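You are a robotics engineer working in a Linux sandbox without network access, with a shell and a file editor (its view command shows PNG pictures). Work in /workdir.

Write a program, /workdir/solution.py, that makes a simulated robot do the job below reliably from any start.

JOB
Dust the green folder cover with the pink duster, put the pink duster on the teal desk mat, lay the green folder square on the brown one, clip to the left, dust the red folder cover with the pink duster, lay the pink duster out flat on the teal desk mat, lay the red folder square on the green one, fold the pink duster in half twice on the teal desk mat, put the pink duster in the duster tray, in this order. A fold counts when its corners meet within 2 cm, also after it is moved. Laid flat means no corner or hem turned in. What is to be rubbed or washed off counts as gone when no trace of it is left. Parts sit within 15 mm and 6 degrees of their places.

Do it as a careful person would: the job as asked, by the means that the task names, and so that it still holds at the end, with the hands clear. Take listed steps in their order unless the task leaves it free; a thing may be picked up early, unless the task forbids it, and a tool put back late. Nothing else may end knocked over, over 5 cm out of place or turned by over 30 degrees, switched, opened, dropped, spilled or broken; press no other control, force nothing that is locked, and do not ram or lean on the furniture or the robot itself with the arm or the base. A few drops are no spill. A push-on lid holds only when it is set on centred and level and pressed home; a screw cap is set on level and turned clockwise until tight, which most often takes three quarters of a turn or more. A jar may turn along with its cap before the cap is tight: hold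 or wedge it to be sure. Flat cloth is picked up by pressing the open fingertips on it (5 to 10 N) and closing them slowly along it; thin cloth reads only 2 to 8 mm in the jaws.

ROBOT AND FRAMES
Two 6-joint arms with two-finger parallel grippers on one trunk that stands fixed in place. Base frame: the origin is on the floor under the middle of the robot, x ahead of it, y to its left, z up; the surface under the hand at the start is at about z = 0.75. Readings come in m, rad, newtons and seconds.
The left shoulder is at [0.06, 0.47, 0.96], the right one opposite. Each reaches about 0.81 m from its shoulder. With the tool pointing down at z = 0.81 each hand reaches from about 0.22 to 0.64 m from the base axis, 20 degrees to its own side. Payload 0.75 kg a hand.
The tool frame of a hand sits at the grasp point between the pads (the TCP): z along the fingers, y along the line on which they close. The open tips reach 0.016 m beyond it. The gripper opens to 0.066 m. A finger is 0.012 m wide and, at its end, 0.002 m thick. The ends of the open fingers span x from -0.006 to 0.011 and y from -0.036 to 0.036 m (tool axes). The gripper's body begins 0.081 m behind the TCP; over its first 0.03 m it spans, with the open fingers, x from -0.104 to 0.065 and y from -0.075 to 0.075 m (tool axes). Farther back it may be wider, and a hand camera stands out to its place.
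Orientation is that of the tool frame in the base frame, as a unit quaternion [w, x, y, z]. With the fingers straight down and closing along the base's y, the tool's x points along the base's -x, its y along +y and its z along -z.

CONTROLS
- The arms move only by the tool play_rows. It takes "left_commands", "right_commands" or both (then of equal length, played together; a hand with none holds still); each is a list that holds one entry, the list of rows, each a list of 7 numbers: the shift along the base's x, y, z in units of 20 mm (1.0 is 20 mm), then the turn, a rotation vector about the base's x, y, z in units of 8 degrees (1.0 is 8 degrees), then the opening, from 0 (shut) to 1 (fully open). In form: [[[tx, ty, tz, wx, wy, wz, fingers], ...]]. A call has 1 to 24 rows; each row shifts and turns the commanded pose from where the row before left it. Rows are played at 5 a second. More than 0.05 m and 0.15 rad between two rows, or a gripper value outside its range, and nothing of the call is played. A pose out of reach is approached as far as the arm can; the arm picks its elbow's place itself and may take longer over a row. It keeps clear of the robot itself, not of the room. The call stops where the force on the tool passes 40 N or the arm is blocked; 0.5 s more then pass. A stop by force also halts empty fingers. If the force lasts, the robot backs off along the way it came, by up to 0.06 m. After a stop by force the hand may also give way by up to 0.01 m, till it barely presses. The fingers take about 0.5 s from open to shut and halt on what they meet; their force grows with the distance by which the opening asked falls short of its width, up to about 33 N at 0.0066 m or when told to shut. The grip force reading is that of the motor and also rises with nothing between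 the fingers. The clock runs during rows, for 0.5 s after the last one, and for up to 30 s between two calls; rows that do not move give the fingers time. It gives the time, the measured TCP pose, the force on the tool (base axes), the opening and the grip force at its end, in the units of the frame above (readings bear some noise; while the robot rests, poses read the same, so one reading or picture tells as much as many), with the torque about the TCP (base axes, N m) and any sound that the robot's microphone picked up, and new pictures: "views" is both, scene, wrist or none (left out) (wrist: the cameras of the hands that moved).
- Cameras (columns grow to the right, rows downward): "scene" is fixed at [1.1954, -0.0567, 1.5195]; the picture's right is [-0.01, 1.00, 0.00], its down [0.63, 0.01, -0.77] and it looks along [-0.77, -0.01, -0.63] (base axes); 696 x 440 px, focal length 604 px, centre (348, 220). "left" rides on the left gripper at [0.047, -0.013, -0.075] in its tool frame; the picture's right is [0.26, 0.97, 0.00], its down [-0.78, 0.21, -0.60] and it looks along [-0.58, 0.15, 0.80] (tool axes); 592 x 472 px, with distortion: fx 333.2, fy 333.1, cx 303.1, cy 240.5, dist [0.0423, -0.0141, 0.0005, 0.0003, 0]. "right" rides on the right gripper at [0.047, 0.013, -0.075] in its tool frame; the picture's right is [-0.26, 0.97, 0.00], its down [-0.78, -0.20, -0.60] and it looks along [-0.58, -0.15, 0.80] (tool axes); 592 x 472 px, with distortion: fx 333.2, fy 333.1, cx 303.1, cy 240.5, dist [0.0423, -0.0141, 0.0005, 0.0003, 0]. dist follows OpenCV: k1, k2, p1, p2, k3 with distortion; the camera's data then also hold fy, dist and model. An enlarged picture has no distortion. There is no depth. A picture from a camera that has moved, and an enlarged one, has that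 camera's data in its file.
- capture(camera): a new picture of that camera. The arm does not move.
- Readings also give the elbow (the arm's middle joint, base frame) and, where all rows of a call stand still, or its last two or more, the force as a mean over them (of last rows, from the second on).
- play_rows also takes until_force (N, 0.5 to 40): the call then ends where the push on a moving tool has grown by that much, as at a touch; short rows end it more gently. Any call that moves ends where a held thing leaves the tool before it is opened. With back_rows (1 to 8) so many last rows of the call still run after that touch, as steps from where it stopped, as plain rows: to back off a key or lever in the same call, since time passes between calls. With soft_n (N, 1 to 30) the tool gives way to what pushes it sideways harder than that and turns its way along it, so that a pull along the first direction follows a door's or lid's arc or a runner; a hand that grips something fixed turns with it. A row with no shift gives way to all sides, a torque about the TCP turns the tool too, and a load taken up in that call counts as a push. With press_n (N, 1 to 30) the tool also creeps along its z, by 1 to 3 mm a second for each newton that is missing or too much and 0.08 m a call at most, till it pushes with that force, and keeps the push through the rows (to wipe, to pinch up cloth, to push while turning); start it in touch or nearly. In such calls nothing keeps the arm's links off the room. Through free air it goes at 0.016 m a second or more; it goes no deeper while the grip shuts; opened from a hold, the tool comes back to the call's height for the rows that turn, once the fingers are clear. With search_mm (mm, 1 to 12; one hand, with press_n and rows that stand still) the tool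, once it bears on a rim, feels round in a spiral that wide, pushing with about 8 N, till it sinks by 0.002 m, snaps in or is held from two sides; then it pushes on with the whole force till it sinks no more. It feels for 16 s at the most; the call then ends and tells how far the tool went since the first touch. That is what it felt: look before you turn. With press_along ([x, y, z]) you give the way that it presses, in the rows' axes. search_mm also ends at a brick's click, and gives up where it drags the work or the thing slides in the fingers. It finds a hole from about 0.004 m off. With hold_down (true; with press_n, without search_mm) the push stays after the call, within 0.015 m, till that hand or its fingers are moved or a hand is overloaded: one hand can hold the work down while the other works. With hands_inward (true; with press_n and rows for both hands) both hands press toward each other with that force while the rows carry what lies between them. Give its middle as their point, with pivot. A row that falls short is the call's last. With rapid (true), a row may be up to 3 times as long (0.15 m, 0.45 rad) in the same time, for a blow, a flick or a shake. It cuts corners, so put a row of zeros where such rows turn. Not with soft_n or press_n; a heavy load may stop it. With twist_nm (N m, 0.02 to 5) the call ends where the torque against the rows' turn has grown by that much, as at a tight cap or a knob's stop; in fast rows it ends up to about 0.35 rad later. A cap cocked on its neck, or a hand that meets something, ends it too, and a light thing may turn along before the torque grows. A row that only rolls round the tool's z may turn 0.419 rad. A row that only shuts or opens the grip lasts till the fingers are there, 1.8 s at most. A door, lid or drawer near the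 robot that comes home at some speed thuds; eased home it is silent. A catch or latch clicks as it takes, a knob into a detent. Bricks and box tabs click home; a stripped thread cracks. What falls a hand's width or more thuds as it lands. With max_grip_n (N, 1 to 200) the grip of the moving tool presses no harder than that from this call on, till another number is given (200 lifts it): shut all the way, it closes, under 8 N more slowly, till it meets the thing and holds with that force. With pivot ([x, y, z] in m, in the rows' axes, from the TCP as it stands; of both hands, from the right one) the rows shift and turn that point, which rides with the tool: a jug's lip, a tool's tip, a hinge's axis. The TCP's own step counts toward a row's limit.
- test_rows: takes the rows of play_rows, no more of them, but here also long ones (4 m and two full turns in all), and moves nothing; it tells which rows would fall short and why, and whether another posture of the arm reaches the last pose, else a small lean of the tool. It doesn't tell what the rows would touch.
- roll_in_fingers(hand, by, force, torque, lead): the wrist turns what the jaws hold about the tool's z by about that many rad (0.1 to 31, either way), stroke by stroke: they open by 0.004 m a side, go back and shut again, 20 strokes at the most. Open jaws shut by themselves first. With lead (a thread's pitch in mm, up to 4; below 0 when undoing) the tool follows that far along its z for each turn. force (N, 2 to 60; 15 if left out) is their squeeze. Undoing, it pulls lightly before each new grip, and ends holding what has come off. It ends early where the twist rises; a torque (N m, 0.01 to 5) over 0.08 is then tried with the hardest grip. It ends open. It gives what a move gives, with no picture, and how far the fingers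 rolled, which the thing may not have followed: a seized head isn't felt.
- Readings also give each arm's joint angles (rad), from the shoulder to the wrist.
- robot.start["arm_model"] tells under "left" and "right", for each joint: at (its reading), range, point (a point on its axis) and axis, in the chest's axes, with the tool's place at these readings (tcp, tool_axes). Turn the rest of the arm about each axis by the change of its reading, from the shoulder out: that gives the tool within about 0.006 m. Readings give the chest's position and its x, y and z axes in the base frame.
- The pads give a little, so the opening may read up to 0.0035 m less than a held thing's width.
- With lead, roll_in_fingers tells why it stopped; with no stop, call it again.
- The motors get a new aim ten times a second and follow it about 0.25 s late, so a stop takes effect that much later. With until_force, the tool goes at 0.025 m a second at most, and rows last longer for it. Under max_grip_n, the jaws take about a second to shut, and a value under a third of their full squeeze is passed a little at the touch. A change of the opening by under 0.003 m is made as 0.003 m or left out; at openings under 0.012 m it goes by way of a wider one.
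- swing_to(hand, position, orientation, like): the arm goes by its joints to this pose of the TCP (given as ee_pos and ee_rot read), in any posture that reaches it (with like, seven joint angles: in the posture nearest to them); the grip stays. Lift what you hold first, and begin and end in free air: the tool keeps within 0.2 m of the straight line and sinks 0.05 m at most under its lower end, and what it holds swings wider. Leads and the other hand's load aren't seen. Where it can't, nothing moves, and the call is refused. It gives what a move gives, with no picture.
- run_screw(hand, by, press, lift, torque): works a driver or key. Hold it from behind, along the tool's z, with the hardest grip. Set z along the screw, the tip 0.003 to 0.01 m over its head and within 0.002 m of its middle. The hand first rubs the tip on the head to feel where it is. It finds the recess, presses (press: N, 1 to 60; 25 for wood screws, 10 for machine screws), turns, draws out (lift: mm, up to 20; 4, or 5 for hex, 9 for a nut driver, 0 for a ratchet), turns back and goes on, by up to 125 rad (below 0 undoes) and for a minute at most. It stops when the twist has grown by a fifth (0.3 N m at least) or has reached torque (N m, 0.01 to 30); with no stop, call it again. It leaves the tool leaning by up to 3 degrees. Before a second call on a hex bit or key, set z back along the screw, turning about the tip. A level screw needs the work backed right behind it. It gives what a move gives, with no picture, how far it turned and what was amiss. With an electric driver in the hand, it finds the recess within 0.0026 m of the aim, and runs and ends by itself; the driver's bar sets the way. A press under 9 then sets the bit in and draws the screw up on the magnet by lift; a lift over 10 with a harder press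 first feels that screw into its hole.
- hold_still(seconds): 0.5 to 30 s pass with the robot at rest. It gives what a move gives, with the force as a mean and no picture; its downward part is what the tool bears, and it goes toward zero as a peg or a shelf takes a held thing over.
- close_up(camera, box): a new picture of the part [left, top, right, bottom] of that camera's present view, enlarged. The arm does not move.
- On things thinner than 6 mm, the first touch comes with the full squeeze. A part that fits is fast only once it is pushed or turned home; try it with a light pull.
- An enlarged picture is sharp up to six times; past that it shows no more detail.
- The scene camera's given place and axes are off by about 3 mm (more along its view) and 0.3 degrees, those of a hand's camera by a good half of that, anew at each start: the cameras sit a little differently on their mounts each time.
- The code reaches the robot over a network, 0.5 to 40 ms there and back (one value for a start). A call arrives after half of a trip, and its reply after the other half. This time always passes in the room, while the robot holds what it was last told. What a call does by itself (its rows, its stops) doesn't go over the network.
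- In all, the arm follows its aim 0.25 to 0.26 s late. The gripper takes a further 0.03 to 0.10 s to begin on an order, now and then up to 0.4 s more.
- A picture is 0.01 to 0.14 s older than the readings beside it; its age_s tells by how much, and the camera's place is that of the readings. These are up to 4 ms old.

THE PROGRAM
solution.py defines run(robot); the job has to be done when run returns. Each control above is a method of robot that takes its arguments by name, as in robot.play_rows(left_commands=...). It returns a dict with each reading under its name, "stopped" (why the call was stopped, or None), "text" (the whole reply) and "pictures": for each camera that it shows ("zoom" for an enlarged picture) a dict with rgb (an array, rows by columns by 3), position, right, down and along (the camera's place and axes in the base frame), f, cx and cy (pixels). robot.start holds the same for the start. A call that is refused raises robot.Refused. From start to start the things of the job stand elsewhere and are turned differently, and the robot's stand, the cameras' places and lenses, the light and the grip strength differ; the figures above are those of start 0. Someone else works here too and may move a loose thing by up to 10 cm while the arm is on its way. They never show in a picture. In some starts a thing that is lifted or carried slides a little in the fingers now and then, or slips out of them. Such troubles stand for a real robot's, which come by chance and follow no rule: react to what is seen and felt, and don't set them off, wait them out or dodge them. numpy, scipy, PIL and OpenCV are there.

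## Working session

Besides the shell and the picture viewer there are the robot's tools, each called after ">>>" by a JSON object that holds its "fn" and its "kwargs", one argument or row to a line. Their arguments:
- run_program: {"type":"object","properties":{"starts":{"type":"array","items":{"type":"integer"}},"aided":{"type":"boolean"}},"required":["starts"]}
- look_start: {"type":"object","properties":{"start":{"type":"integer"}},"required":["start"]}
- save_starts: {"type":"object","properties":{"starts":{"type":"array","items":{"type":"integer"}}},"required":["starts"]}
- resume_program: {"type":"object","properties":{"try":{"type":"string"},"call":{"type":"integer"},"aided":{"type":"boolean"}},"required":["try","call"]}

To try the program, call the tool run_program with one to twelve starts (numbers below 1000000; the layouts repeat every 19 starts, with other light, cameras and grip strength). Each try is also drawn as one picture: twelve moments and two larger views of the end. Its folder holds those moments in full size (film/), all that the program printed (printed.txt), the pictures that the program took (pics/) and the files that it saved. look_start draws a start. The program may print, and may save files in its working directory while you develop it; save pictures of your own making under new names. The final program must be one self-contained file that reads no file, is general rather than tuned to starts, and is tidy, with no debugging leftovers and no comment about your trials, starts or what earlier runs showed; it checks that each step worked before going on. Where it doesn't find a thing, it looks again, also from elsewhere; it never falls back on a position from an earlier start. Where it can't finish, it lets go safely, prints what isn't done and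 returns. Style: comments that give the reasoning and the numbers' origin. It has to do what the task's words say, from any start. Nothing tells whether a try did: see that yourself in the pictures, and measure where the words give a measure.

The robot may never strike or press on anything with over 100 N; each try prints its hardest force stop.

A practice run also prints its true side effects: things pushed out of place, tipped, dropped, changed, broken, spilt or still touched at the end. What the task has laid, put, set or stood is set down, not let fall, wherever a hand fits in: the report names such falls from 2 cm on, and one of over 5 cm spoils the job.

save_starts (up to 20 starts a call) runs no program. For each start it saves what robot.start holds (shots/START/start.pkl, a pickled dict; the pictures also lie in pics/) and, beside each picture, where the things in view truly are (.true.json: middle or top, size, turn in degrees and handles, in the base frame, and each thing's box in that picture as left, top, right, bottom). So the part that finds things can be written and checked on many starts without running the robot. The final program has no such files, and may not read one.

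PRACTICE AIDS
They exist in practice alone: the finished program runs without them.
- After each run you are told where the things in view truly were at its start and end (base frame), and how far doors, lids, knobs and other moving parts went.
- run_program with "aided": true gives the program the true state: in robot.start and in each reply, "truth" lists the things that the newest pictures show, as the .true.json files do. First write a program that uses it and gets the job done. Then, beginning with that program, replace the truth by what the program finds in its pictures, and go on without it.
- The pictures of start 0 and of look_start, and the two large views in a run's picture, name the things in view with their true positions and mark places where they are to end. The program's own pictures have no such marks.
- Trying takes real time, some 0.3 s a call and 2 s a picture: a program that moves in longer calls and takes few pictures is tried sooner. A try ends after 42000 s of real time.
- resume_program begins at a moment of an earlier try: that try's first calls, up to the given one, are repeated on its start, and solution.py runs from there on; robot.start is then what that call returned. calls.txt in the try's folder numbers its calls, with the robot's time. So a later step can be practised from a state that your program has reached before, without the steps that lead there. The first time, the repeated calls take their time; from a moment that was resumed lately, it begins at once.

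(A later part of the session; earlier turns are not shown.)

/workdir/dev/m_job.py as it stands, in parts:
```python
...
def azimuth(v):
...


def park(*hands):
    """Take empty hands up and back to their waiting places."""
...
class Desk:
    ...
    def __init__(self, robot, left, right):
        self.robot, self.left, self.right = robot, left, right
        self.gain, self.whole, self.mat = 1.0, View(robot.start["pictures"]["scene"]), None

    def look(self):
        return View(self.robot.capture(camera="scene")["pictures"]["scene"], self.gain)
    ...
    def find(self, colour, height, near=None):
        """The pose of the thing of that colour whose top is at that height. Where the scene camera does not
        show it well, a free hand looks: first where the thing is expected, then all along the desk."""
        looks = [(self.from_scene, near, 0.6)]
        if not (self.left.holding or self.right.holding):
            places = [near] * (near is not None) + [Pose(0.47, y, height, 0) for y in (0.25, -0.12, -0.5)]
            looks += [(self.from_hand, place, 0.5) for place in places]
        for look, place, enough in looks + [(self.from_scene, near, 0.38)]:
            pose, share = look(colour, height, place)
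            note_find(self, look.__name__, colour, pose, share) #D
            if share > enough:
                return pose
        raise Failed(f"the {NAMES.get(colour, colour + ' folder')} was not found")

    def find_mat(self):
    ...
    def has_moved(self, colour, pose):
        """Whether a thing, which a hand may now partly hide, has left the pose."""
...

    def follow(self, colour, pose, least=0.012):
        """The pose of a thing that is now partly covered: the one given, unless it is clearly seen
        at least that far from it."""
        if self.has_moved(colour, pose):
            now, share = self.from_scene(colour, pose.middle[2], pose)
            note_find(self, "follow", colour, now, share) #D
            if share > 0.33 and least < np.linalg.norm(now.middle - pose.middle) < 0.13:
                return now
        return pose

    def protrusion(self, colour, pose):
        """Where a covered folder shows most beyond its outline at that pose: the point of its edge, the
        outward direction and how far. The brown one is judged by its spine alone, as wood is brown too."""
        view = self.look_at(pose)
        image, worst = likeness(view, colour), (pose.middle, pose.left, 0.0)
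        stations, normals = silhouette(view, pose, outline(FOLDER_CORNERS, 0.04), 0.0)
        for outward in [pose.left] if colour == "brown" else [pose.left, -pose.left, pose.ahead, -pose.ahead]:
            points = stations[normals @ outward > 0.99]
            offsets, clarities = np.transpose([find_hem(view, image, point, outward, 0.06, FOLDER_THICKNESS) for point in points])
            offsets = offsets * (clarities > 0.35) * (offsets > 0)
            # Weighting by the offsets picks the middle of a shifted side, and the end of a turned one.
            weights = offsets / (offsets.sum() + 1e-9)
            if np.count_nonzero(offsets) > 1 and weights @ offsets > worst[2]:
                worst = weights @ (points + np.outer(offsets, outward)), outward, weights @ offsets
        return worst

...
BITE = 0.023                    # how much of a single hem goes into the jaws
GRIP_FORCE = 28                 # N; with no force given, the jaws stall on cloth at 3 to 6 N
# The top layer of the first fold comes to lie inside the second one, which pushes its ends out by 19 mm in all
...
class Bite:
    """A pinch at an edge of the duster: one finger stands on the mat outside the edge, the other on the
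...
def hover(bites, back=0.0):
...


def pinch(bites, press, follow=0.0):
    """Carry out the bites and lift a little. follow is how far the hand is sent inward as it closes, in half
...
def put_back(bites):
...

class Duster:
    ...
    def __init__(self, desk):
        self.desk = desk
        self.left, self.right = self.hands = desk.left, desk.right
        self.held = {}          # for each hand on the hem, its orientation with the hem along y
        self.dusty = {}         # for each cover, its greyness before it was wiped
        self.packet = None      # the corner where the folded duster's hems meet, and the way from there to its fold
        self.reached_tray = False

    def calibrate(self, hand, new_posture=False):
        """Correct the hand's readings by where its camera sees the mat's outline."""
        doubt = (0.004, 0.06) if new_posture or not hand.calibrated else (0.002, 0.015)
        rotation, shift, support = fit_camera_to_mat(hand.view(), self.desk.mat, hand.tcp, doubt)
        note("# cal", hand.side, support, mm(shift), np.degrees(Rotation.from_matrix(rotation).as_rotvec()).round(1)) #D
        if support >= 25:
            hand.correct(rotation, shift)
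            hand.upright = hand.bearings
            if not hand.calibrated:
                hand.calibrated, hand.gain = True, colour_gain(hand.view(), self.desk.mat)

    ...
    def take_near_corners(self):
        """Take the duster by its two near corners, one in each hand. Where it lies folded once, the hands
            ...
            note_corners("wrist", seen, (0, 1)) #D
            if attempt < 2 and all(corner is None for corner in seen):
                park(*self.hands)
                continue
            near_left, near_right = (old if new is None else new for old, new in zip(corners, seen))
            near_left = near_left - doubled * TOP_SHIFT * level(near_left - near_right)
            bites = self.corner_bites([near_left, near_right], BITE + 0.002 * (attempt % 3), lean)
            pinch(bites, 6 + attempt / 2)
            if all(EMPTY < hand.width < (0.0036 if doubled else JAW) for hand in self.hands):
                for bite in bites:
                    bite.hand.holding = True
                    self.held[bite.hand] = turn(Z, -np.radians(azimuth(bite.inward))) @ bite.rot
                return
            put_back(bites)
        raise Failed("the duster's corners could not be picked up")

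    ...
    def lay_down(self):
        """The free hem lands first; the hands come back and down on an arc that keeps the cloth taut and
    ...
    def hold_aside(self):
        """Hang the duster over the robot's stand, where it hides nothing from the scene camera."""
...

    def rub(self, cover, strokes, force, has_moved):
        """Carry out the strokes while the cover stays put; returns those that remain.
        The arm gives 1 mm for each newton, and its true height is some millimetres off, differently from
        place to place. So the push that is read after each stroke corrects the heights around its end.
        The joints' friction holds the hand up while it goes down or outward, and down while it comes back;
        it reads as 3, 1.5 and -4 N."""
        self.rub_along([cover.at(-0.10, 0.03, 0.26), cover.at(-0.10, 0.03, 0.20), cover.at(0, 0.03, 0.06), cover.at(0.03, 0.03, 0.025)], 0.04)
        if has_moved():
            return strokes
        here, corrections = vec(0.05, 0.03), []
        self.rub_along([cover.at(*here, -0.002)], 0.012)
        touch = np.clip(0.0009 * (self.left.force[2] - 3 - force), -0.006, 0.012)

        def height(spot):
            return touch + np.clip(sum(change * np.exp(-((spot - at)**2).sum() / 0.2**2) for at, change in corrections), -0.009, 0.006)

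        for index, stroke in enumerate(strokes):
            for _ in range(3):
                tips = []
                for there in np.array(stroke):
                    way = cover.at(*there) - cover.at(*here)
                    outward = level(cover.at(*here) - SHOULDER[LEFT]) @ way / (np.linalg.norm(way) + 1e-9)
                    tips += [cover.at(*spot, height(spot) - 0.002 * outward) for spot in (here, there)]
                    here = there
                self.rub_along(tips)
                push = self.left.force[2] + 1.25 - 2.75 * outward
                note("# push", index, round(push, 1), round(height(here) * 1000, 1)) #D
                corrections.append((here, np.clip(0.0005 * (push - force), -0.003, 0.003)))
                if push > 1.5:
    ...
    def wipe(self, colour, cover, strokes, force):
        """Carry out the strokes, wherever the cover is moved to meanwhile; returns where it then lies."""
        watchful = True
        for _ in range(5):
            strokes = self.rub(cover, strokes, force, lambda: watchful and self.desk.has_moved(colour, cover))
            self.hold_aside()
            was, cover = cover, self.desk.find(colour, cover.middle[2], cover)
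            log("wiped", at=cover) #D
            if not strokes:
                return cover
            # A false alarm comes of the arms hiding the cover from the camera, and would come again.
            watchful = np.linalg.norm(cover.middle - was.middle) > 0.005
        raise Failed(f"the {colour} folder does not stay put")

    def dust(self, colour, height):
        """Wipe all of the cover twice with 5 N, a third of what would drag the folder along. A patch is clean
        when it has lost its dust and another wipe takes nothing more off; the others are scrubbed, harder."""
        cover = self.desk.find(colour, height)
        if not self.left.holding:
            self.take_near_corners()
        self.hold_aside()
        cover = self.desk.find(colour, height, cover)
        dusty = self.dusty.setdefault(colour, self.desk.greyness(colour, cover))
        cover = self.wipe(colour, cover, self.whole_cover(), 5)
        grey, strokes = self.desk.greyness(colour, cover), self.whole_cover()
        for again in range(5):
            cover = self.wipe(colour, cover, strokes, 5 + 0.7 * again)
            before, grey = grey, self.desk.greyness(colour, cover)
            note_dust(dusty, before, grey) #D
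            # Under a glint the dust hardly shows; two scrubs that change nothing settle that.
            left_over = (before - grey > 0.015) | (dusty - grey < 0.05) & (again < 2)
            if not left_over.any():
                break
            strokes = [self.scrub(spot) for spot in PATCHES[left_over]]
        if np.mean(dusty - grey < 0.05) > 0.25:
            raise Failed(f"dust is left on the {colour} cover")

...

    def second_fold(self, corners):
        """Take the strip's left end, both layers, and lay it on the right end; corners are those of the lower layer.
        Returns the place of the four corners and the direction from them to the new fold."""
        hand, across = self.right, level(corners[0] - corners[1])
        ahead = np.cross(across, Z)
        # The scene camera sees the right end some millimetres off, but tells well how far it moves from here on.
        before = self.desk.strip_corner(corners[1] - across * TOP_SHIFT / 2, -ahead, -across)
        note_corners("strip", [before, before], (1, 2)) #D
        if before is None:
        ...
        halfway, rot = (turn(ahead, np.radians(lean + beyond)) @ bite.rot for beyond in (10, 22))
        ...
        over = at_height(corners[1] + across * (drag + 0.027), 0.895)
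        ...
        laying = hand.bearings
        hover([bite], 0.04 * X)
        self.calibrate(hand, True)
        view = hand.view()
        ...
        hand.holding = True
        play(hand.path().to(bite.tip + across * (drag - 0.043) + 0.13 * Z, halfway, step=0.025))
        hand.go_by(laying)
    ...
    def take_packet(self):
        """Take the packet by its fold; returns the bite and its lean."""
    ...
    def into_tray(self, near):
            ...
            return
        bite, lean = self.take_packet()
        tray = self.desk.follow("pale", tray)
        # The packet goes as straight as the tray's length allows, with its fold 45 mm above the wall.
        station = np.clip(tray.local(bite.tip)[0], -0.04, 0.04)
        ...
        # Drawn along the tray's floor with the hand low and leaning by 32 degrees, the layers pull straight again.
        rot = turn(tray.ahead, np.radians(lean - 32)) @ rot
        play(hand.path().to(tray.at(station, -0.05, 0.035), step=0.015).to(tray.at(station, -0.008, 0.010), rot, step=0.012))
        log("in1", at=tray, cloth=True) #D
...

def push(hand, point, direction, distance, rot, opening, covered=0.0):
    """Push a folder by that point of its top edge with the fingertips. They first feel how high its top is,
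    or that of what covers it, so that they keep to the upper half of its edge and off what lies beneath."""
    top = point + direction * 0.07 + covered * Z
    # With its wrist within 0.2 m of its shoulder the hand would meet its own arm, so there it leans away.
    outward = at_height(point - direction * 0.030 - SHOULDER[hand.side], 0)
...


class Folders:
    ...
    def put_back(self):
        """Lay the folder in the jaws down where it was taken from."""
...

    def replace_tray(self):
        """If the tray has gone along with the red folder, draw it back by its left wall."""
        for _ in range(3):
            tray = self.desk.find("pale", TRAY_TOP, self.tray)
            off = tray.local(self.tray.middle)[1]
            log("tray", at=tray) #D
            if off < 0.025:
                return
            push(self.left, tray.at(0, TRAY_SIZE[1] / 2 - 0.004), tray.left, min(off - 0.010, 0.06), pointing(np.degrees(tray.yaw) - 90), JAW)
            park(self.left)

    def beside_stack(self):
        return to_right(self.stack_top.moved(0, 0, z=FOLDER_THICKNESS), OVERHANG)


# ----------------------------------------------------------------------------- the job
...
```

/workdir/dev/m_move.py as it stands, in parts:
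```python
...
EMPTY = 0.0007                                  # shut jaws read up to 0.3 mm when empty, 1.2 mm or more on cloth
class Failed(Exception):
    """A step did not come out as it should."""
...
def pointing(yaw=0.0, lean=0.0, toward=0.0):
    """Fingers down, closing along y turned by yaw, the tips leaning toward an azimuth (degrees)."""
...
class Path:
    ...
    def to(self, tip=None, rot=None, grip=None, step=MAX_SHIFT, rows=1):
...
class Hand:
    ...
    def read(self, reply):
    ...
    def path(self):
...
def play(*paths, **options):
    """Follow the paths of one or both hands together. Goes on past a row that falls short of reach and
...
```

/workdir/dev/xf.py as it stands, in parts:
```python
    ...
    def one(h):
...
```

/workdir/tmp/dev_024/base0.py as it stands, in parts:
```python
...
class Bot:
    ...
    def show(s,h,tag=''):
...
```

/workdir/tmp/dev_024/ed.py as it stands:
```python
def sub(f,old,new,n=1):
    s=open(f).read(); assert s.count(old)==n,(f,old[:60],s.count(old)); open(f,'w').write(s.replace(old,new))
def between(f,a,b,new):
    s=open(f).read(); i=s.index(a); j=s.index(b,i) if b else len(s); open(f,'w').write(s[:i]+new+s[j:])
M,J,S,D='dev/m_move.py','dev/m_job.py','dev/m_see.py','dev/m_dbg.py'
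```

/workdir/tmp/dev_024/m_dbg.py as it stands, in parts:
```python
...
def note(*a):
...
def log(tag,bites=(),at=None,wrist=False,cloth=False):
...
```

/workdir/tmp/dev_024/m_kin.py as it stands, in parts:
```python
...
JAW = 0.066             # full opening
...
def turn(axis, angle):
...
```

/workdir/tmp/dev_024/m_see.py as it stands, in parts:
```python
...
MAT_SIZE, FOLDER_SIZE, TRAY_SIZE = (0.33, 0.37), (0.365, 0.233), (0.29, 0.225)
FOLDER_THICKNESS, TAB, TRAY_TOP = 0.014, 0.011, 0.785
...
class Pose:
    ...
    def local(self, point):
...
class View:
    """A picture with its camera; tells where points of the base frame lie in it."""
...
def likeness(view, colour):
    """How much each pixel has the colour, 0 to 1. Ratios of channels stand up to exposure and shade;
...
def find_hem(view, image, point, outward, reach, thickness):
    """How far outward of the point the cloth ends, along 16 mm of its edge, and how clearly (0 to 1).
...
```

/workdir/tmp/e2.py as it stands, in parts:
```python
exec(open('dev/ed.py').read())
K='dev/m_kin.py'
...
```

```bash
cd /workdir && cat dev/m_kin.py dev/m_move.py dev/m_dbg.py
```

```text
import copy
import re

import numpy as np
import cv2
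from scipy import ndimage, optimize
from scipy.spatial.transform import Rotation

LEFT, RIGHT = "left", "right"
X, Y, Z = np.eye(3)
TIP = 0.016             # the fingertips lie this far beyond the TCP
JAW = 0.066             # full opening

# Link lengths and joint ranges as given in robot.start["arm_model"].
SHOULDER = {LEFT: np.array([0.06, 0.47, 0.96]), RIGHT: np.array([0.06, -0.47, 0.96])}
UPPER_ARM, FOREARM, HAND = 0.3059, 0.3000, 0.1997
UPPER_ARM_AT_ZERO = 1.3747          # elevation of the upper arm when its joint reads zero
JOINT_LOW = np.array([-3.05, -1.81, 0.035, -3.05, -1.83, -3.05])
JOINT_HIGH = np.array([3.05, 1.22, 3.10, 3.05, 2.19, 3.05])
LINK_TO_TOOL = np.array([[0.0, 0, 1], [0, 1, 0], [-1, 0, 0]])
WRIST_REACH = 0.590                 # short of the stretched arm (0.606), where it cannot be steered
DOWN = np.diag([-1.0, 1.0, -1.0])   # fingers down, closing along y


def vec(*values):
    return np.array(values, float)


def unit(v):
    return np.asarray(v, float) / np.linalg.norm(v)


def at_height(point, z):
    return vec(point[0], point[1], z)


def turn(axis, angle):
    return Rotation.from_rotvec(np.asarray(axis, float) * angle).as_matrix()


def turn_between(a, b):
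    """Rotation vector, in base axes, that takes orientation a to b."""
    return Rotation.from_matrix(b @ a.T).as_rotvec()


def spare_reach(to_wrist):
    """How much farther from the shoulder the wrist could go before the arm is stretched or the
    upper arm comes down to its stop; near there it sinks by 1 rad for each 0.14 m."""
    distance = np.linalg.norm(to_wrist, axis=-1)
    elevation = np.arcsin(to_wrist[..., 2] / distance) + np.arccos(np.minimum(distance / (UPPER_ARM + FOREARM), 1))
    return np.minimum(WRIST_REACH - distance, 0.14 * (elevation - 0.17))


def forward(side, q):
    """TCP, tool axes and Jacobian for joint angles in the right arm's sense."""
    yaw = turn(Z, q[0])
    upper = yaw @ turn(Y, q[1] - UPPER_ARM_AT_ZERO)
    fore = yaw @ turn(Y, q[1] + q[2] - np.pi / 2)
    link = fore @ turn(X, q[3]) @ turn(Y, q[4])
    shoulder = SHOULDER[side]
    elbow = shoulder + UPPER_ARM * upper[:, 0]
    wrist = elbow + FOREARM * fore[:, 0]
    tcp = wrist + HAND * link[:, 0]
    axes = [Z, yaw[:, 1], yaw[:, 1], fore[:, 0], link[:, 1], link[:, 0]]
    points = [shoulder, shoulder, elbow, wrist, wrist, wrist]
    jacobian = np.array([np.r_[np.cross(a, tcp - p), a] for a, p in zip(axes, points)]).T
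    return tcp, link @ turn(X, q[5]) @ LINK_TO_TOOL, jacobian


def inverse(side, tcp, rot):
    """Joint angles with the elbow up and the wrist bent downward."""
    to_wrist = tcp - HAND * rot[:, 2] - SHOULDER[side]
    length = min(np.linalg.norm(to_wrist), UPPER_ARM + FOREARM - 1e-6)
    slope = np.arctan2(to_wrist[2], np.hypot(*to_wrist[:2]))
    upper = slope + np.arccos((UPPER_ARM**2 + length**2 - FOREARM**2) / (2 * UPPER_ARM * length))
    fore = slope - np.arccos((FOREARM**2 + length**2 - UPPER_ARM**2) / (2 * FOREARM * length))
    yaw = np.arctan2(to_wrist[1], to_wrist[0])
    wrist = (turn(Z, yaw) @ turn(Y, -fore)).T @ rot @ LINK_TO_TOOL.T
    pitch = UPPER_ARM_AT_ZERO - upper
    return np.r_[yaw, pitch, np.pi / 2 - pitch - fore, Rotation.from_matrix(wrist).as_euler("XYX")]


# ----------------------------------------------------------------------------- moving

ROW_SHIFT, ROW_TURN = 0.020, np.radians(8)      # units of a row
MAX_SHIFT, MAX_TURN = 0.045, 0.14               # per row, just under the robot's limits
ROWS_PER_CALL = 24
EMPTY = 0.0007                                  # shut jaws read up to 0.3 mm when empty, 1.2 mm or more on cloth


class Failed(Exception):
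    """A step did not come out as it should."""


class Slipped(Failed):
    pass


class Blocked(Failed):
    pass


def pointing(yaw=0.0, lean=0.0, toward=0.0):
    """Fingers down, closing along y turned by yaw, the tips leaning toward an azimuth (degrees)."""
    azimuth = np.radians(toward)
    axis = vec(np.sin(azimuth), -np.cos(azimuth), 0)
    return turn(axis, np.radians(lean)) @ turn(Z, np.radians(yaw)) @ DOWN


class Path:
    """Poses of the point between the fingertips, one for each row."""

    def __init__(self, hand):
        self.hand, self.side = hand, hand.side
        self.tip, self.rot, self.grip = hand.aim, hand.aim_rot, hand.grip
        self.poses = []

    def to(self, tip=None, rot=None, grip=None, step=MAX_SHIFT, rows=1):
        tip = self.tip if tip is None else np.array(tip, float)
        rot = self.hand.within_reach(tip, self.rot if rot is None else rot)
        grip = self.grip if grip is None else grip
        shift, rotation = tip - self.tip, turn_between(self.rot, rot)
        rows = int(np.ceil(max(rows, np.linalg.norm(shift) / step, np.linalg.norm(rotation) / 0.11) - 1e-6))
        for share in np.arange(1, rows + 1) / rows:
            place = self.tip + share * shift
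            self.poses.append((place, self.hand.within_reach(place, turn(rotation, share) @ self.rot),
                               self.grip + share * (grip - self.grip)))
        self.tip, self.rot, self.grip = tip, rot, grip
        return self

    def by(self, shift, **how):
        return self.to(self.tip + shift, **how)


class Hand:
    """One arm: where it is, and its aim, which the soft joints follow only roughly.
    Both are true poses, that is the readings corrected by the hand's tilt and shift."""

    def __init__(self, robot, side):
        self.robot, self.side = robot, side
        self.tilt, self.shift, self.gain = np.eye(3), np.zeros(3), 1.0
        self.upright = self.bearings        # as last found with the fingers down
        self.calibrated = self.holding = False
        # The hand waits where it hides nothing from the scene camera: in front of the trunk,
        # or out to its side if that camera looks over the robot's shoulder.
        from_behind = robot.start["pictures"]["scene"]["position"][0] < 0.15
        x, y, z, yaw = (0.26, 0.62, 1.05, 30) if from_behind else (0.16, 0.22, 1.02, -70)
        outward = 1 if side == LEFT else -1
        self.park, self.park_rot, self.park_joints = vec(x, y * outward, z), pointing(yaw * outward), None
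        self.read(robot.start)
        self.aim, self.aim_rot, self.grip = self.tip, self.rot, min(self.width, JAW)

    def read(self, reply):
        w, x, y, z = reply[self.side + "_ee_rot"]
        self.rot = self.tilt @ Rotation.from_quat([x, y, z, w]).as_matrix()
        self.tip = reply[self.side + "_ee_pos"] + self.shift + TIP * self.rot[:, 2]
        self.picture = reply.get("pictures", {}).get(self.side)
        self.force = np.array(reply.get(self.side + "_mean force") or reply[self.side + "_force"])
        self.width, self.joints = reply[self.side + "_gripper_width"], np.array(reply[self.side + "_joint angles"])

    @property
    def tcp(self):
        return self.tip - TIP * self.rot[:, 2]

    @property
    def bearings(self):
        return self.tilt, self.shift

    def view(self):
        """What the hand's camera sees now."""
        if self.picture is None:
            self.picture = self.robot.capture(camera=self.side)["pictures"][self.side]
        return View(self.picture, self.gain, self.side).corrected(self.tilt, self.tcp - self.shift, self.shift)

    def correct(self, rotation, shift):
        """Take note that the hand truly stands turned about its TCP and shifted by this much more."""
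        self.tip = self.tip + shift + TIP * (rotation @ self.rot - self.rot)[:, 2]
        self.aim = self.aim + shift + TIP * (rotation @ self.aim_rot - self.aim_rot)[:, 2]
        self.rot, self.aim_rot = rotation @ self.rot, rotation @ self.aim_rot
        self.tilt, self.shift = rotation @ self.tilt, self.shift + shift

    def go_by(self, bearings):
        """Take up corrections that were found earlier."""
        tilt, shift = bearings
        self.correct(turn(turn_between(self.tilt, tilt), 1), shift - self.shift)

    def reaches(self, tip, rot):
        """Whether the pose is within reach, with enough to spare for aiming beyond it."""
        return spare_reach(tip - (TIP + HAND) * rot[:, 2] - SHOULDER[self.side]) > 0.013

    def within_reach(self, tip, rot, axis=None, margin=0.0):
        """The orientation, leant outward (about axis, if given) no more than reaching the tip needs."""
        to_tip = tip - self.shift - SHOULDER[self.side]
        best = np.cross(rot[:, 2], to_tip)
        axis = unit(best) if axis is None else unit(axis) * np.sign(axis @ best)
        leant = Rotation.from_rotvec(np.outer(np.radians(np.arange(0, 75, 0.5)), axis)).as_matrix() @ rot
        spare = spare_reach(to_tip - TIP * leant[:, :, 2] - HAND * leant[:, :, 2] @ self.tilt)
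        good = np.flatnonzero(spare >= margin)
        return leant[good[0] if len(good) else spare.argmax()]

    def path(self):
        return Path(self)

    def rows(self, poses):
        rows, tcp, rot = [], self.aim - TIP * self.aim_rot[:, 2], self.aim_rot
        for tip, next_rot, grip in poses:
            shift, rotation = tip - TIP * next_rot[:, 2] - tcp, turn_between(rot, next_rot)
            shift *= min(1, 0.0499 / max(np.linalg.norm(shift), 1e-9))
            rotation *= min(1, 0.149 / max(np.linalg.norm(rotation), 1e-9))
            rows.append([*(shift / ROW_SHIFT).tolist(), *(rotation @ self.tilt / ROW_TURN).tolist(), float(np.clip(grip / JAW, 0, 1))])
            tcp, rot = tcp + shift, turn(rotation, 1) @ rot
        return rows, tcp + TIP * rot[:, 2], rot

    def settle(self):
        """At the parking place: after a stop the aim is only roughly known, and the wrist may have
        flipped over. A swing by the joints to the same pose puts both right."""
        if self.park_joints is None:
            self.park_joints = self.joints
        if np.linalg.norm(self.tip - self.park) > 0.011 or np.abs(self.joints - self.park_joints).max() > 0.4:
            x, y, z, w = Rotation.from_matrix(self.tilt.T @ self.park_rot).as_quat().tolist()
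            position = self.park - TIP * self.park_rot[:, 2] - self.shift
            reply = self.robot.swing_to(hand=self.side, position=position.tolist(), orientation=[w, x, y, z], like=self.park_joints.tolist())
            self.read(reply)
            self.aim, self.aim_rot = self.park, self.park_rot
            trace(self, reply, {}) #D


def play(*paths, **options):
    """Follow the paths of one or both hands together. Goes on past a row that falls short of reach and
    past a shift of the load in the jaws; raises Slipped at a lost load and Blocked at any other stop."""
    length = max(len(path.poses) for path in paths)
    for path in paths:
        path.poses += [(path.tip, path.rot, path.grip)] * (length - len(path.poses))
    done = 0
    while done < length:
        count = min(ROWS_PER_CALL, length - done)
        commands = {path.side + "_commands": [path.hand.rows(path.poses[done:done + count])[0]] for path in paths}
        # Pictures are wanted only at the end.
        wanted = {name: value for name, value in options.items() if name != "views" or done + count == length}
        reply = paths[0].hand.robot.play_rows(**commands, **wanted)
        stop = reply["stopped"] or ""
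        short = dict(re.findall(r"(left|right) hand out of reach.*?row (\d+)", reply["text"]))
        count = min(count, max(map(int, [*short.values(), *re.findall(r"row (\d+)", stop)[:1]]), default=count)) or 1
        for path in paths:
            hand = path.hand
            hand.read(reply)
            aim = hand.rows(path.poses[done:done + count])[1:]
            hand.aim, hand.aim_rot = (hand.tip, hand.rot) if stop or hand.side in short else aim
            hand.grip = path.poses[done + count - 1][2]
            if stop and "press_n" in options:
                # The press has found its own height; going back to the planned one would add to it.
                path.poses = [(at_height(tip, hand.tip[2]), rot, grip) for tip, rot, grip in path.poses]
            trace(hand, reply, options) #D
        done += count
        if any(path.hand.holding and path.hand.width < EMPTY for path in paths):
            raise Slipped("what was held slipped out of the fingers")
        if stop and "left the tool" not in stop:
            raise Blocked(stop)


def in_step(*moves, step=MAX_SHIFT, rows=1):
    """Extend several paths, each given as (path, tip, rot), so that they arrive together."""
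    for path, tip, rot in moves:
        rot = path.hand.within_reach(tip, path.rot if rot is None else rot)
        rows = max(rows, np.linalg.norm(tip - path.tip) / step, np.linalg.norm(turn_between(path.rot, rot)) / 0.11)
    for path, tip, rot in moves:
        path.to(tip, rot, rows=rows)


def steer(*goals, step=0.012, **options):
    """Move hands to goals, each (hand, tip, rot), aiming beyond them by as much as they now lag."""
    moves = [(hand.path(), tip + np.clip(hand.aim - hand.tip, -0.025, 0.025), hand.aim_rot @ hand.rot.T @ rot)
             for hand, tip, rot in goals]
    in_step(*moves, step=step)
    play(*[path for path, _, _ in moves], **options)


def feel_down(hand, step, steps, force):
    """Go down step by step until the hand bears that force. The arm gives from 0.2 to 1 mm for each newton,
    and going down, the joints' friction reads as up to 5 N."""
    for _ in range(steps):
        if hand.force[2] > force:
            break
        play(hand.path().by(-step * Z))


def travel(ends, offsets, step=0.025, **options):
    """Move hands together along the same offsets from their ends, each (hand, tip, rot)."""
    paths = [hand.path() for hand, _, _ in ends]
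    for offset in offsets:
        in_step(*[(path, tip + offset, rot) for path, (_, tip, rot) in zip(paths, ends)], step=step)
    play(*paths, **options)


import time, pickle, sys, traceback
from collections import namedtuple
Goal=namedtuple('Goal','hand tip')
np.set_printoptions(precision=4,suppress=True,linewidth=200)
LOG=[]; G={}
def note(*a):
    with open('trace.txt','a') as f: print(*[str(x).replace(', ',' ') for x in a],file=f)
def mm(v): return np.round(np.asarray(v)*1000).astype(int).tolist()
def aided(): return 'truth' in G['job'].desk.robot.start
def trace(h,l,options):
    s=h.side
    f=sys._getframe(2)
    while f.f_code.co_name in('to','by','play','steer','travel','go','rub_along'): f=f.f_back
    extra=(l['stopped'] or '')[:90]+' '.join(x.replace('approached as far as the arm can','')[:140] for x in l['text'].split('\n') if 'reach' in x or 'sound' in x or 'heard' in x)
    q=l[s+'_joint angles']
    note(f"{sys._getframe(1).f_code.co_name=='settle' and 'SWING ' or ''}{f.f_code.co_name[:10]}:{f.f_lineno} t={l['time_s']:.1f} {s[0]} {mm(h.tip)} e={mm(h.tip-h.aim)} ln={np.degrees(np.arccos(np.clip(-h.rot[2,2],-1,1))):.0f} F={np.round(h.force).astype(int).tolist()} w={h.width*1000:.1f} g={l[s+'_grasp_force']:.0f} {'q4=%.1f'%q[4] if abs(q[4])>1.7 else ''} {extra}")
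def keep(tag,view,things):
    """saves a view with the truth, for offline tests"""
    n=G['n']=G.get('n',0)+1; v=copy.copy(view); name=f'v{n:03d}_{tag.split()[0]}_{view.hand or "scene"}'
    cv2.imwrite(name+'.png',np.clip(view.rgb[...,::-1],0,255).astype('u1')); v.rgb=None
    pickle.dump(dict(view=v.__dict__,truth=things,mat=G['job'].desk.mat and G['job'].desk.mat.__dict__,hands={h.side:(h.tip,h.rot,h.width) for h in G['job'].hands}),open(name+'.pkl','wb'))
def truth_now(tag,at=None,half=.22):
    j=G['job']; at=at or j.desk.mat; save=tag.split()[0] in('laid','carried','lowered','strip','dragged','fold2','wall','end','slid','raised','square','tab')
    if not(aided() or save): return {}
    r=j.desk.robot.close_up(camera='scene',box=j.desk.whole.box([at.at(u,v,w) for u in(-half,half) for v in(-half,half) for w in(0,.06)]))
    G['things']=T={t['name']:t for t in r.get('truth',[]) if 'centre' in t}
    if save: keep(tag,View(r['pictures']['zoom'],j.desk.gain),T)
    if 'own_corners' in T.get('pink duster',{}): G['o']=np.array(T['pink duster']['own_corners'])
    if 'teal desk mat' in T and j.desk.mat is not None and at is j.desk.mat and 'bias' not in G: G['bias']=(j.desk.mat.middle-T['teal desk mat']['centre'])*[1,1,0]; note('# bias',mm(G['bias']))
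    return T
def show_cloth(tag,T):
    if 'own_corners' in T.get('pink duster',{}):
        o=G['o']; t=T['pink duster']; g=max(np.linalg.norm((a-b)[:2]) for a in o for b in o)
        note('##',tag,mm(o),t['lies_open'],t['top_z'],f'gap={g*1000:.0f}' if g<.1 else '')
def log(tag,bites=(),at=None,wrist=False,cloth=False):
    j=G['job']
    for b in bites: note('# off',tag,b.hand.side,mm(b.hand.tip-b.tip),'w',round(b.hand.width*1000,1))
    if tag in('down','low','lifted','shut') and len(bites)>1: return
    T=truth_now(tag,at)
    for h in ([b.hand for b in bites] or [h for h in j.hands if h.holding] if wrist is True else wrist or []): keep(tag,h.view(),T)
    if at is None or cloth: show_cloth(tag,T)
    if at is not None and T:
        note('##',tag,*[f"{n[:5] if 'folder' in n else 'tray'}{mm(t['centre'])}{t['yaw']+90:.0f}/{t['tilt']}" for n,t in T.items() if 'yaw' in t and (n.endswith('folder') or 'duster tray' in n) and np.linalg.norm(np.array(t['centre'])[:2]-at.middle[:2])<.15])
def note_corners(tag,corners,which,fresh=True):
    if fresh:
        T=truth_now(tag); show_cloth(tag.split()[0],T)
        if tag in('wrist','bottom'):
            for h in G['job'].hands: keep(tag,h.view(),T)
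    if 'o' in G: note('# err',tag,*[None if c is None else mm((c-G['o'][k]-G.get('bias',0))[:2]) for c,k in zip(corners,which)])
    else: note('# at',tag,*[None if c is None else mm(c[:2]) for c in corners])
def note_find(desk,how,colour,pose,share):
    note('## find',how,colour,mm(pose.middle),round(np.degrees(pose.yaw),1),round(share,2))
def inspect(j,hand,corner,across,seen):
    T=truth_now('inspect',Pose(*corner,0)); show_cloth('inspect',T); ahead=np.cross(across,Z); T['packet']=corner,across
    keep('inspectA',hand.view(),T); note('# seen',None if seen is None else mm([(seen-corner)@ahead,(seen-corner)@across]),'across',across[:2].round(3),'corner',mm(corner[:2]-G.get('bias',np.zeros(3))[:2]))
def note_dust(dusty,before,after):
    note('# dust total med',round(np.nanmedian(dusty-after),3),'hidden',np.isnan(dusty-after).sum(),'low',[(i//6,i%6,int((dusty-after)[i]*1000)) for i in np.flatnonzero(dusty-after<.05).tolist()][:14],
         'changed',[(i//6,i%6,int((before-after)[i]*1000)) for i in np.flatnonzero(before-after>.012).tolist()][:14])
def choose(steps,duster,folders): return steps
KEYS={(444,249):0,(444,271):1,(463,272):2,(436,216):3,(386,151):4,(399,188):5,(411,171):6,(458,252):7,(439,227):8,(451,164):9,(385,102):10,(504,257):11,(481,257):12,(499,256):13,(402,167):14,(439,226):15,(424,273):16,(491,262):17,(459,271):18}
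def layout(robot):
    g=[t for t in robot.start['truth'] if t['name']=='green folder' and 'centre' in t][0]['centre']
    return min(KEYS.items(),key=lambda e:np.hypot(e[0][0]-g[0]*1000,e[0][1]-g[1]*1000))[1]
```

```bash
cd /workdir && cp dev/m_job.py dev/m_job_025.py && cat > tmp/e1.py <<'EOF'
exec(open('dev/ed.py').read())
# 1, 2: a hem that works loose; a folder that is dragged
sub(J,'''GRIP_FORCE = 28 ''','''FIRM = 0.0021                   # a hem that is well in the jaws reads 2.2 mm or more, and less as it works its way out
GRIP_FORCE = 28 ''')
sub(J,'''        self.dusty = {}         # for each cover, its greyness before it was wiped
''','''        self.dusty = {}         # for each cover, its greyness before it was wiped
        self.regrips = 0        # how often the duster may still be taken anew while this cover is wiped
        self.eased = 0.0        # N, by how much less this cover is pressed since it went along with the duster
''')
sub(J,'''            if all(EMPTY < hand.width < (0.0036 if doubled else JAW) for hand in self.hands):
''','''            least, most = (EMPTY, 0.0036) if doubled else (FIRM if attempt < 2 else EMPTY, JAW)
            if all(least < hand.width < most for hand in self.hands):
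''')
sub(J,'''    def rub(self, cover, strokes, force, has_moved):
        """Carry out the strokes while the cover stays put; returns those that remain.
''','''    def working_loose(self):
        return self.regrips > 0 and min(hand.width for hand in self.hands) < FIRM

    def rub(self, cover, strokes, force, has_moved):
        """Carry out the strokes while the cover stays put and the hold is firm; returns those that remain.
''')
sub(J,'''        for index, stroke in enumerate(strokes):
            for _ in range(3):
''','''        for index, stroke in enumerate(strokes):
            if self.working_loose():
                return strokes[index:]
            for _ in range(3):
''')
between(J,'''        watchful = True
        for _ in range(5):''','''        raise Failed(f"the {colour} folder does not stay put")''','''        watchful = True
        for _ in range(7):
            strokes = self.rub(cover, strokes, force - self.eased, lambda: watchful and self.desk.has_moved(colour, cover))
            loose = bool(strokes) and self.working_loose()
            self.hold_aside()
            if loose:
                print("The duster is working loose, and is taken anew.")
                self.regrips -= 1
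                self.lay_down()
                self.take_near_corners()
                self.hold_aside()
            was, cover = cover, self.desk.find(colour, cover.middle[2], cover)
            log("wiped", at=cover) #D
            moved = np.linalg.norm(cover.middle - was.middle)
            # The duster drags a folder by about a centimetre a stroke; a longer move is someone else's doing.
            if 0.005 < moved < 0.030:
                self.eased = min(self.eased + 1.5, 2.5)
            if not strokes:
                return cover
            # A false alarm comes of the arms hiding the cover from the camera, and would come again.
            watchful = watchful if loose else moved > 0.005
''')
sub(J,'''        cover = self.desk.find(colour, height)
        if not self.left.holding:
''','''        cover, self.regrips, self.eased = self.desk.find(colour, height), 2, 0.0
        if not self.left.holding:
''')
# 3: calibration
sub(J,'''        doubt = (0.004, 0.06) if new_posture or not hand.calibrated else (0.002, 0.015)
''','''        doubt, most = ((0.004, 0.06), 0.022) if new_posture or not hand.calibrated else ((0.002, 0.015), 0.010)
''')
sub(J,'''        if support >= 25:
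            hand.correct''','''        # A larger shift comes of something that lies over the mat's edge, unless it undoes an earlier one.
        if support >= 25 and (np.linalg.norm(shift) < most or np.linalg.norm(hand.shift + shift) < np.linalg.norm(hand.shift)):
            hand.correct''')
# 4: tray
sub(J,'''def push(hand, point, direction, distance, rot, opening, covered=0.0):
    """Push a folder by that point of its top edge with the fingertips. They first feel how high its top is,
    or that of what covers it, so that they keep to the upper half of its edge and off what lies beneath."""
    top = point + direction * 0.07 + covered * Z
''','''def push(hand, point, direction, distance, rot, opening, covered=0.0, feel=0.07):
    """Push a folder by that point of its top edge with the fingertips. They first feel, that far in, how high its top
    is, or that of what covers it, so that they keep to the upper half of its edge and off what lies beneath."""
    top = point + direction * feel + covered * Z
''')
between(J,'''    def replace_tray(self):''','''    def beside_stack''','''    def replace_tray(self):
        """If the tray has gone along with the red folder, draw it back by a wall, with the fingers inside it."""
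        for _ in range(4):
            tray = self.desk.find("pale", TRAY_TOP, self.tray)
            off = tray.local(self.tray.middle)[:2]
            log("tray", at=tray) #D
            if np.linalg.norm(off) < 0.030 and off[1] < 0.025:
                return
            axis = np.abs(off).argmax()
            direction = np.sign(off[axis]) * tray.axes[:, axis]
            wall, rot = tray.middle + direction * (TRAY_SIZE[axis] / 2 - 0.004), pointing(np.degrees(tray.yaw) - 90 * axis)
            push(self.left, wall, direction, min(abs(off[axis]) - 0.010, 0.06), rot, JAW, feel=-0.03)
            park(self.left)

''')
# 5: the strip's end
between(J,'''        hover([bite], 0.04 * X)
''','''        play(hand.path().to(bite.tip + across * (drag - 0.043)''','''        bite = self.take_end(end, across, depth, lean)
''')
sub(J,'''    def second_fold(self, corners):''','''    def take_end(self, end, across, depth, lean):
        """Take both layers of the strip's left end in the right hand; returns the bite."""
        hand, yaw = self.right, azimuth(np.cross(across, Z))
        for attempt in range(3):
            hover([Bite(hand, end, -across, yaw, depth, 0.006, lean)], 0.04 * X)
            self.calibrate(hand, True)
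            view = hand.view()
            offset, clarity = find_hem(view, likeness(view, "pale"), end, across, 0.030 if attempt else 0.020, 0.006)
            note("# hem", round(offset * 1000, 1), round(clarity, 2)) #D
            log("look2", wrist=[hand]) #D
            bite = Bite(hand, end + across * offset * (clarity > 0.35), -across, yaw, depth, 0.006, lean)
            pinch([bite], 7, 1.8)
            # Two layers read 3.8 to 6.5 mm in the jaws, and the top one alone 3.4 mm at most. With the hems
            # curled under they read 9 mm, which will do at the last, as the corners are checked afterwards.
            if 0.0035 < hand.width < (0.0075 if attempt < 2 else JAW):
                hand.holding = True
                return bite
            put_back([bite])
        raise Failed("the folded duster's end did not come up whole")

    def second_fold(self, corners):''')
# 6: lean over the tray
sub(J,'''        rot = turn(tray.ahead, np.radians(lean - 32)) @ rot
''','''        # A bite that reads over 10 mm has already drawn the top layer in, which each degree would add 0.3 mm to.
        rot = turn(tray.ahead, np.radians(lean - (max(lean, 20) if thick else 32))) @ rot
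''')
sub(J,'''        bite, lean = self.take_packet()
''','''        bite, lean = self.take_packet()
        thick = hand.width > 0.010
''')
# 7: protrusion and follow
sub(J,'''The brown one is judged by its spine alone, as wood is brown too."""''','''As wood is brown too, the brown one is judged by its spine alone,
        and half of that has to show."""''')
sub(J,'''            if np.count_nonzero(offsets) > 1 and weights''','''            if np.count_nonzero(offsets) >= (len(points) / 2 if colour == "brown" else 2) and weights''')
sub(J,'''        self.gain, self.whole, self.mat = 1.0, View(robot.start["pictures"]["scene"]), None
''','''        self.gain, self.whole, self.mat = 1.0, View(robot.start["pictures"]["scene"]), None
        self.seen_well = {}     # for each colour, whether the scene camera showed most of that thing
''')
sub(J,'''            if share > enough:
                return pose
''','''            if share > enough:
                self.seen_well[colour] = enough >= 0.6
                return pose
''')
sub(J,'''        at least that far from it."""
        if self.has_moved''','''        at least that far from it. Of a thing that the scene camera shows poorly, only a large move is believed."""
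        least = least if self.seen_well[colour] else max(least, 0.025)
        if self.has_moved''')
EOF
python tmp/e1.py && grep -n "# 6\|forward\|inverse\|JOINT_\|LINK_TO_TOOL\|UPPER_ARM_AT_ZERO\|copy\." dev/m_*.py | grep -v m_job_0 ; python tmp/ws.py 025 | cut -c1-220 | head -50; head -c 1500 runs/025_start7017/calls.txt; cat dev/xf.py; ls runs/025_start7017 | grep -v '^v'
```

```text
dev/m_dbg.py:21:    n=G['n']=G.get('n',0)+1; v=copy.copy(view); name=f'v{n:03d}_{tag.split()[0]}_{view.hand or "scene"}'
dev/m_job.py:693:        packet rather than forward, which over the tray would straighten its wrist so that it cannot be steered."""
dev/m_job.py:708:            # A hand that leans forward for reach keeps the fold in view by staying back as much.
dev/m_kin.py:17:UPPER_ARM_AT_ZERO = 1.3747          # elevation of the upper arm when its joint reads zero
dev/m_kin.py:18:JOINT_LOW = np.array([-3.05, -1.81, 0.035, -3.05, -1.83, -3.05])
dev/m_kin.py:19:JOINT_HIGH = np.array([3.05, 1.22, 3.10, 3.05, 2.19, 3.05])
dev/m_kin.py:20:LINK_TO_TOOL = np.array([[0.0, 0, 1], [0, 1, 0], [-1, 0, 0]])
dev/m_kin.py:54:def forward(side, q):
dev/m_kin.py:57:    upper = yaw @ turn(Y, q[1] - UPPER_ARM_AT_ZERO)
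dev/m_kin.py:67:    return tcp, link @ turn(X, q[5]) @ LINK_TO_TOOL, jacobian
dev/m_kin.py:70:def inverse(side, tcp, rot):
dev/m_kin.py:78:    wrist = (turn(Z, yaw) @ turn(Y, -fore)).T @ rot @ LINK_TO_TOOL.T
dev/m_kin.py:79:    pitch = UPPER_ARM_AT_ZERO - upper
dev/m_see.py:45:        view = copy.copy(self)
7011 gre ['[0 0 4]'] ['[1 0]']   l: 8.7x1 3.2x4 2.0x31 g16-22 r: 7.0x1 2.9x35 g17-8
7011 red ['[2 2 4]'] ['[-1 -2]']   l: 8.7x1 3.2x4 4.1x1 3.2x2 3.5x13 3.2x4 3.5x1 3.2x1 3.5x1 3.2x1 3.5x1 3.2x8 g17-5 r: 7.0x1 2.9x37 g16-6
7014 gre ['[2 -1 5]'] ['[-1 6]'] STOP  l: 7.1x1 2.5x36 g0-17 r: 9.6x1 2.8x36 g9-7
7014 red ['[1 2 3]'] ['[-5 4]']   l: 2.8x14 2.5x1 2.8x4 2.5x2 2.8x15 2.5x2 g21-21 r: 2.8x1 2.5x37 g18-17
7016 gre ['[0 1 3]'] ['[-1 0]']   l: 4.1x1 2.4x4 3.2x1 2.4x1 3.0x1 2.4x1 2.7x1 2.4x1 2.7x1 2.4x9 3.2x1 2.4x1 3.0x1 2.4x1 2.7x1 2.4x11 g26-33 r: 2.4x37 g32-32
7016 red ['[1 1 4]'] ['[1 0]']   l: 2.4x38 g31-32 r: 2.4x38 g32-32
7017 gre ['[1 3 0]'] ['[0 0]']   l: 4.0x1 2.4x4 3.2x1 2.4x36 g26-34 r: 2.4x42 g32-33
7017 red ['[1 6 0]'] ['[1 1]'] STOP  l: 2.4x5 2.2x1 2.0x22 0.0x1 g33-25 r: 2.4x29 g33-32
7017 red [] []   l:  r: 
7017 red [] []   l:  r: 
7020 gre ['[0 2 1]'] ['[1 0]']   l: 2.4x65 g33-33 r: 2.1x1 2.0x1 1.8x2 1.5x5 1.4x2 1.3x18 1.1x36 g33-33
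7020 red ['[0 0 4]'] ['[1 0]']   l: 2.4x4 2.2x71 g34-33 r: 5.0x1 2.4x34 2.5x40 g29-33
7026 gre ['[2 1 2]'] ['[0 0]']   l: 7.9x1 2.9x4 1.7x1 1.6x1 1.7x1 1.6x4 1.7x1 1.6x1 1.7x1 1.6x5 1.7x1 1.6x5 1.7x1 1.6x1 1.7x1 1.6x1 1.7x1 1.6x5 1.7x4 1.6x1 g22-27 r: 6.5x1 2.9x40 g19-9
7026 red ['[3 1 3]'] ['[2 0]'] STOP  l: 7.5x1 2.5x22 2.6x3 2.5x2 2.6x15 2.5x5 g8-27 r: 6.9x1 2.5x47 g0-24
7027 gre ['[1 0 3]'] ['[0 2]']   l: 2.6x1 2.3x4 2.6x1 2.3x3 2.6x1 2.3x1 2.6x1 2.3x8 2.6x1 2.3x5 2.6x1 2.3x1 2.6x1 2.3x1 2.6x1 2.3x10 g33-33 r: 2.6x6 2.3x35 g33-33
7027 red ['[2 1 3]'] ['[2 3]']   l: 2.6x1 2.3x53 g29-28 r: 2.9x1 2.6x6 2.3x47 g33-33
7031 gre ['[1 0 4]'] ['[1 0]']   l: 4.9x1 2.3x4 3.9x1 2.5x1 2.6x1 2.3x1 2.5x1 2.3x12 2.5x1 2.3x1 2.5x1 2.3x1 2.5x1 2.3x11 g26-33 r: 2.7x1 2.3x13 2.5x1 2.3x5 2.5x3 2.3x2 2.5x13 g33-34
7031 red ['[2 1 4]'] ['[3 0]']   l: 2.6x1 2.3x4 3.2x1 2.5x8 2.3x1 2.5x5 2.3x2 2.5x4 2.3x1 2.5x4 2.3x2 2.5x8 2.3x2 2.5x5 2.3x2 2.5x7 2.3x1 2.5x2 2.3x3 2.5x1 2.3x5 g29-28 r: 2.5x6 2.3x63 g32-31
7040 gre ['[2 3 3]'] []   l: 2.7x1 2.6x26 2.4x1 2.6x1 2.4x1 2.6x1 2.4x7 g32-31 r: 2.6x38 g32-32
7040 red ['[-1 1 2]'] []   l: 2.4x3 2.2x6 2.4x1 2.2x12 2.4x1 2.2x1 2.4x16 g32-32 r: 2.6x21 2.4x19 g32-32
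7041 gre ['[1 -3 7]'] ['[0 0]'] STOP  l: 2.4x5 2.6x1 2.4x42 g33-33 r: 4.8x1 2.6x3 2.4x44 g24-33
7041 red ['[0 -1 5]'] ['[1 0]']   l: 2.6x7 2.4x39 g33-33 r: 2.6x3 2.4x4 2.2x39 g27-26
7043 gre ['[2 1 4]'] ['[1 -1]']   l: 6.3x1 2.5x4 4.5x1 2.7x1 2.5x3 1.9x33 1.8x1 1.9x5 g18-22 r: 2.5x6 2.4x2 2.5x1 2.4x21 2.2x4 2.4x1 2.2x9 2.4x1 2.2x1 2.4x3 g22-22
7043 red ['[1 0 2]'] ['[-1 -3]']   l: 2.7x1 2.5x16 2.4x1 2.5x2 2.4x7 2.5x1 2.4x19 g20-20 r: 6.9x1 2.9x46 g17-8
7048 gre ['[1 -3 5]'] ['[1 -1]']   l: 5.3x1 2.4x4 4.3x1 2.4x36 g29-32 r: 2.4x42 g32-32
7048 red ['[1 3 4]'] ['[1 -2]']   l: 2.4x49 g32-32 r: 2.4x49 g32-32
1 4.0 s play_rows
2 4.0 s capture
3 4.3 s close_up
4 4.3 s close_up
5 4.4 s capture
6 4.6 s close_up
7 4.7 s close_up
8 4.8 s close_up
9 4.9 s close_up
10 7.8 s play_rows
11 7.9 s close_up
12 8.0 s close_up
13 9.4 s play_rows
14 10.7 s play_rows
15 11.8 s play_rows
16 15.2 s play_rows
17 17.0 s play_rows
18 18.4 s play_rows
19 21.7 s play_rows
20 21.7 s close_up
21 21.8 s close_up
22 25.2 s play_rows
23 25.2 s close_up
24 26.4 s play_rows
25 29.4 s play_rows
26 29.4 s close_up
27 32.0 s play_rows
28 32.0 s close_up
29 34.6 s play_rows
30 34.7 s close_up
31 37.3 s play_rows
32 37.3 s close_up
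33 39.9 s play_rows
34 39.9 s close_up
35 42.5 s play_rows
36 42.5 s close_up
37 45.3 s play_rows
38 45.4 s close_up
39 49.2 s play_rows
40 49.2 s close_up
41 54.6 s play_rows
42 54.7 s close_up
43 59.1 s play_rows
44 59.1 s close_up
45 64.1 s play_rows
46 64.2 s close_up
47 65.5 s play_rows
48 68.7 s play_rows
49 68.7 s close_up
50 68.8 s close_up
51 72.1 s play_rows
52 73.3 s play_rows
53 77.8 s play_rows
54 81.5 s play_rows
55 85.9 s play_rows
56 87.2 s play_rows
57 90.3 s play_rows
58 90.4 s close_up
59 90.5 s close_up
60 90.5 s close_up
61 93.9 s play_rows
62 93.9 s close_up
63 95.1 s play_rows
64 98.0 s play_rows
65 98.1 s close_up
66 100.7 s play_rows
67 100.7 s close_up
68 103.3 s play_rows
69 103.3 s close_up
70 105.9 s play_rows
71 106.0 s close_up
72 108.6 s play_rows
73 108.6 s close_up
74 111.2 s play_rows
75 111.2 s close_up
76 113.8 s play_rows
77 113.8 s close_up
78 117.6 
def choose(steps,duster,folders):
    def soft(f):
        def g():
            try: f()
            except Failed as e: print('  soft',e); let_go_safely(duster,folders)
        return g
    def sq():
        d=duster.desk; g=d.find('green',GREEN_TOP); keepf,keepp=d.find,d.protrusion; st=Pose(.48,-.425,.778,0); folders.stack_top=folders.beneath=st
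        L=[(st.at(0,.13),Y,.015),(st.at(0,-.15),-Y,.03),(st.at(-.2,0),-X,.02),(st.at(.2,0),X,.02)]
        d.find=lambda c,h,n=None:n; d.protrusion=lambda c,p:L.pop() if L else keepp(c,p)
        try: folders.square('green','brown',st.moved(0,0,z=.014))
        finally: d.find,d.protrusion=keepf,keepp
    def one(h):
        duster.take_near_corners(); duster.hold_aside(); h.width=0; h.holding=False; raise Slipped('x')
    steps=dict(steps,a=lambda:one(duster.left),b=lambda:one(duster.right),c=lambda:(globals().update(find_hem=lambda *a:(0.,1.)),setattr(duster.desk.robot,'minw',.005),duster.second_fold([duster.desk.mat.at(-.13,.145),duster.desk.mat.at(-.13,-.145)]),duster.nudge(duster.desk.mat.at(-.13,-.05),Y,.008*X),duster.even_up(duster.desk.mat.at(-.13,-.05),Y),setattr(duster.desk.robot,'minw',.01)),e=sq,
      d=lambda:(setattr(duster,'packet',(duster.desk.mat.at(-.13,-.145),Y)),duster.into_tray(folders.tray)))
    steps.pop("put the duster in the tray"); steps['k']=steps.pop("leave the stack square")
    return {k:soft(f) for k,f in steps.items()}
calls.txt
film
film.png
pics
printed.txt
solution.py
trace.txt
```

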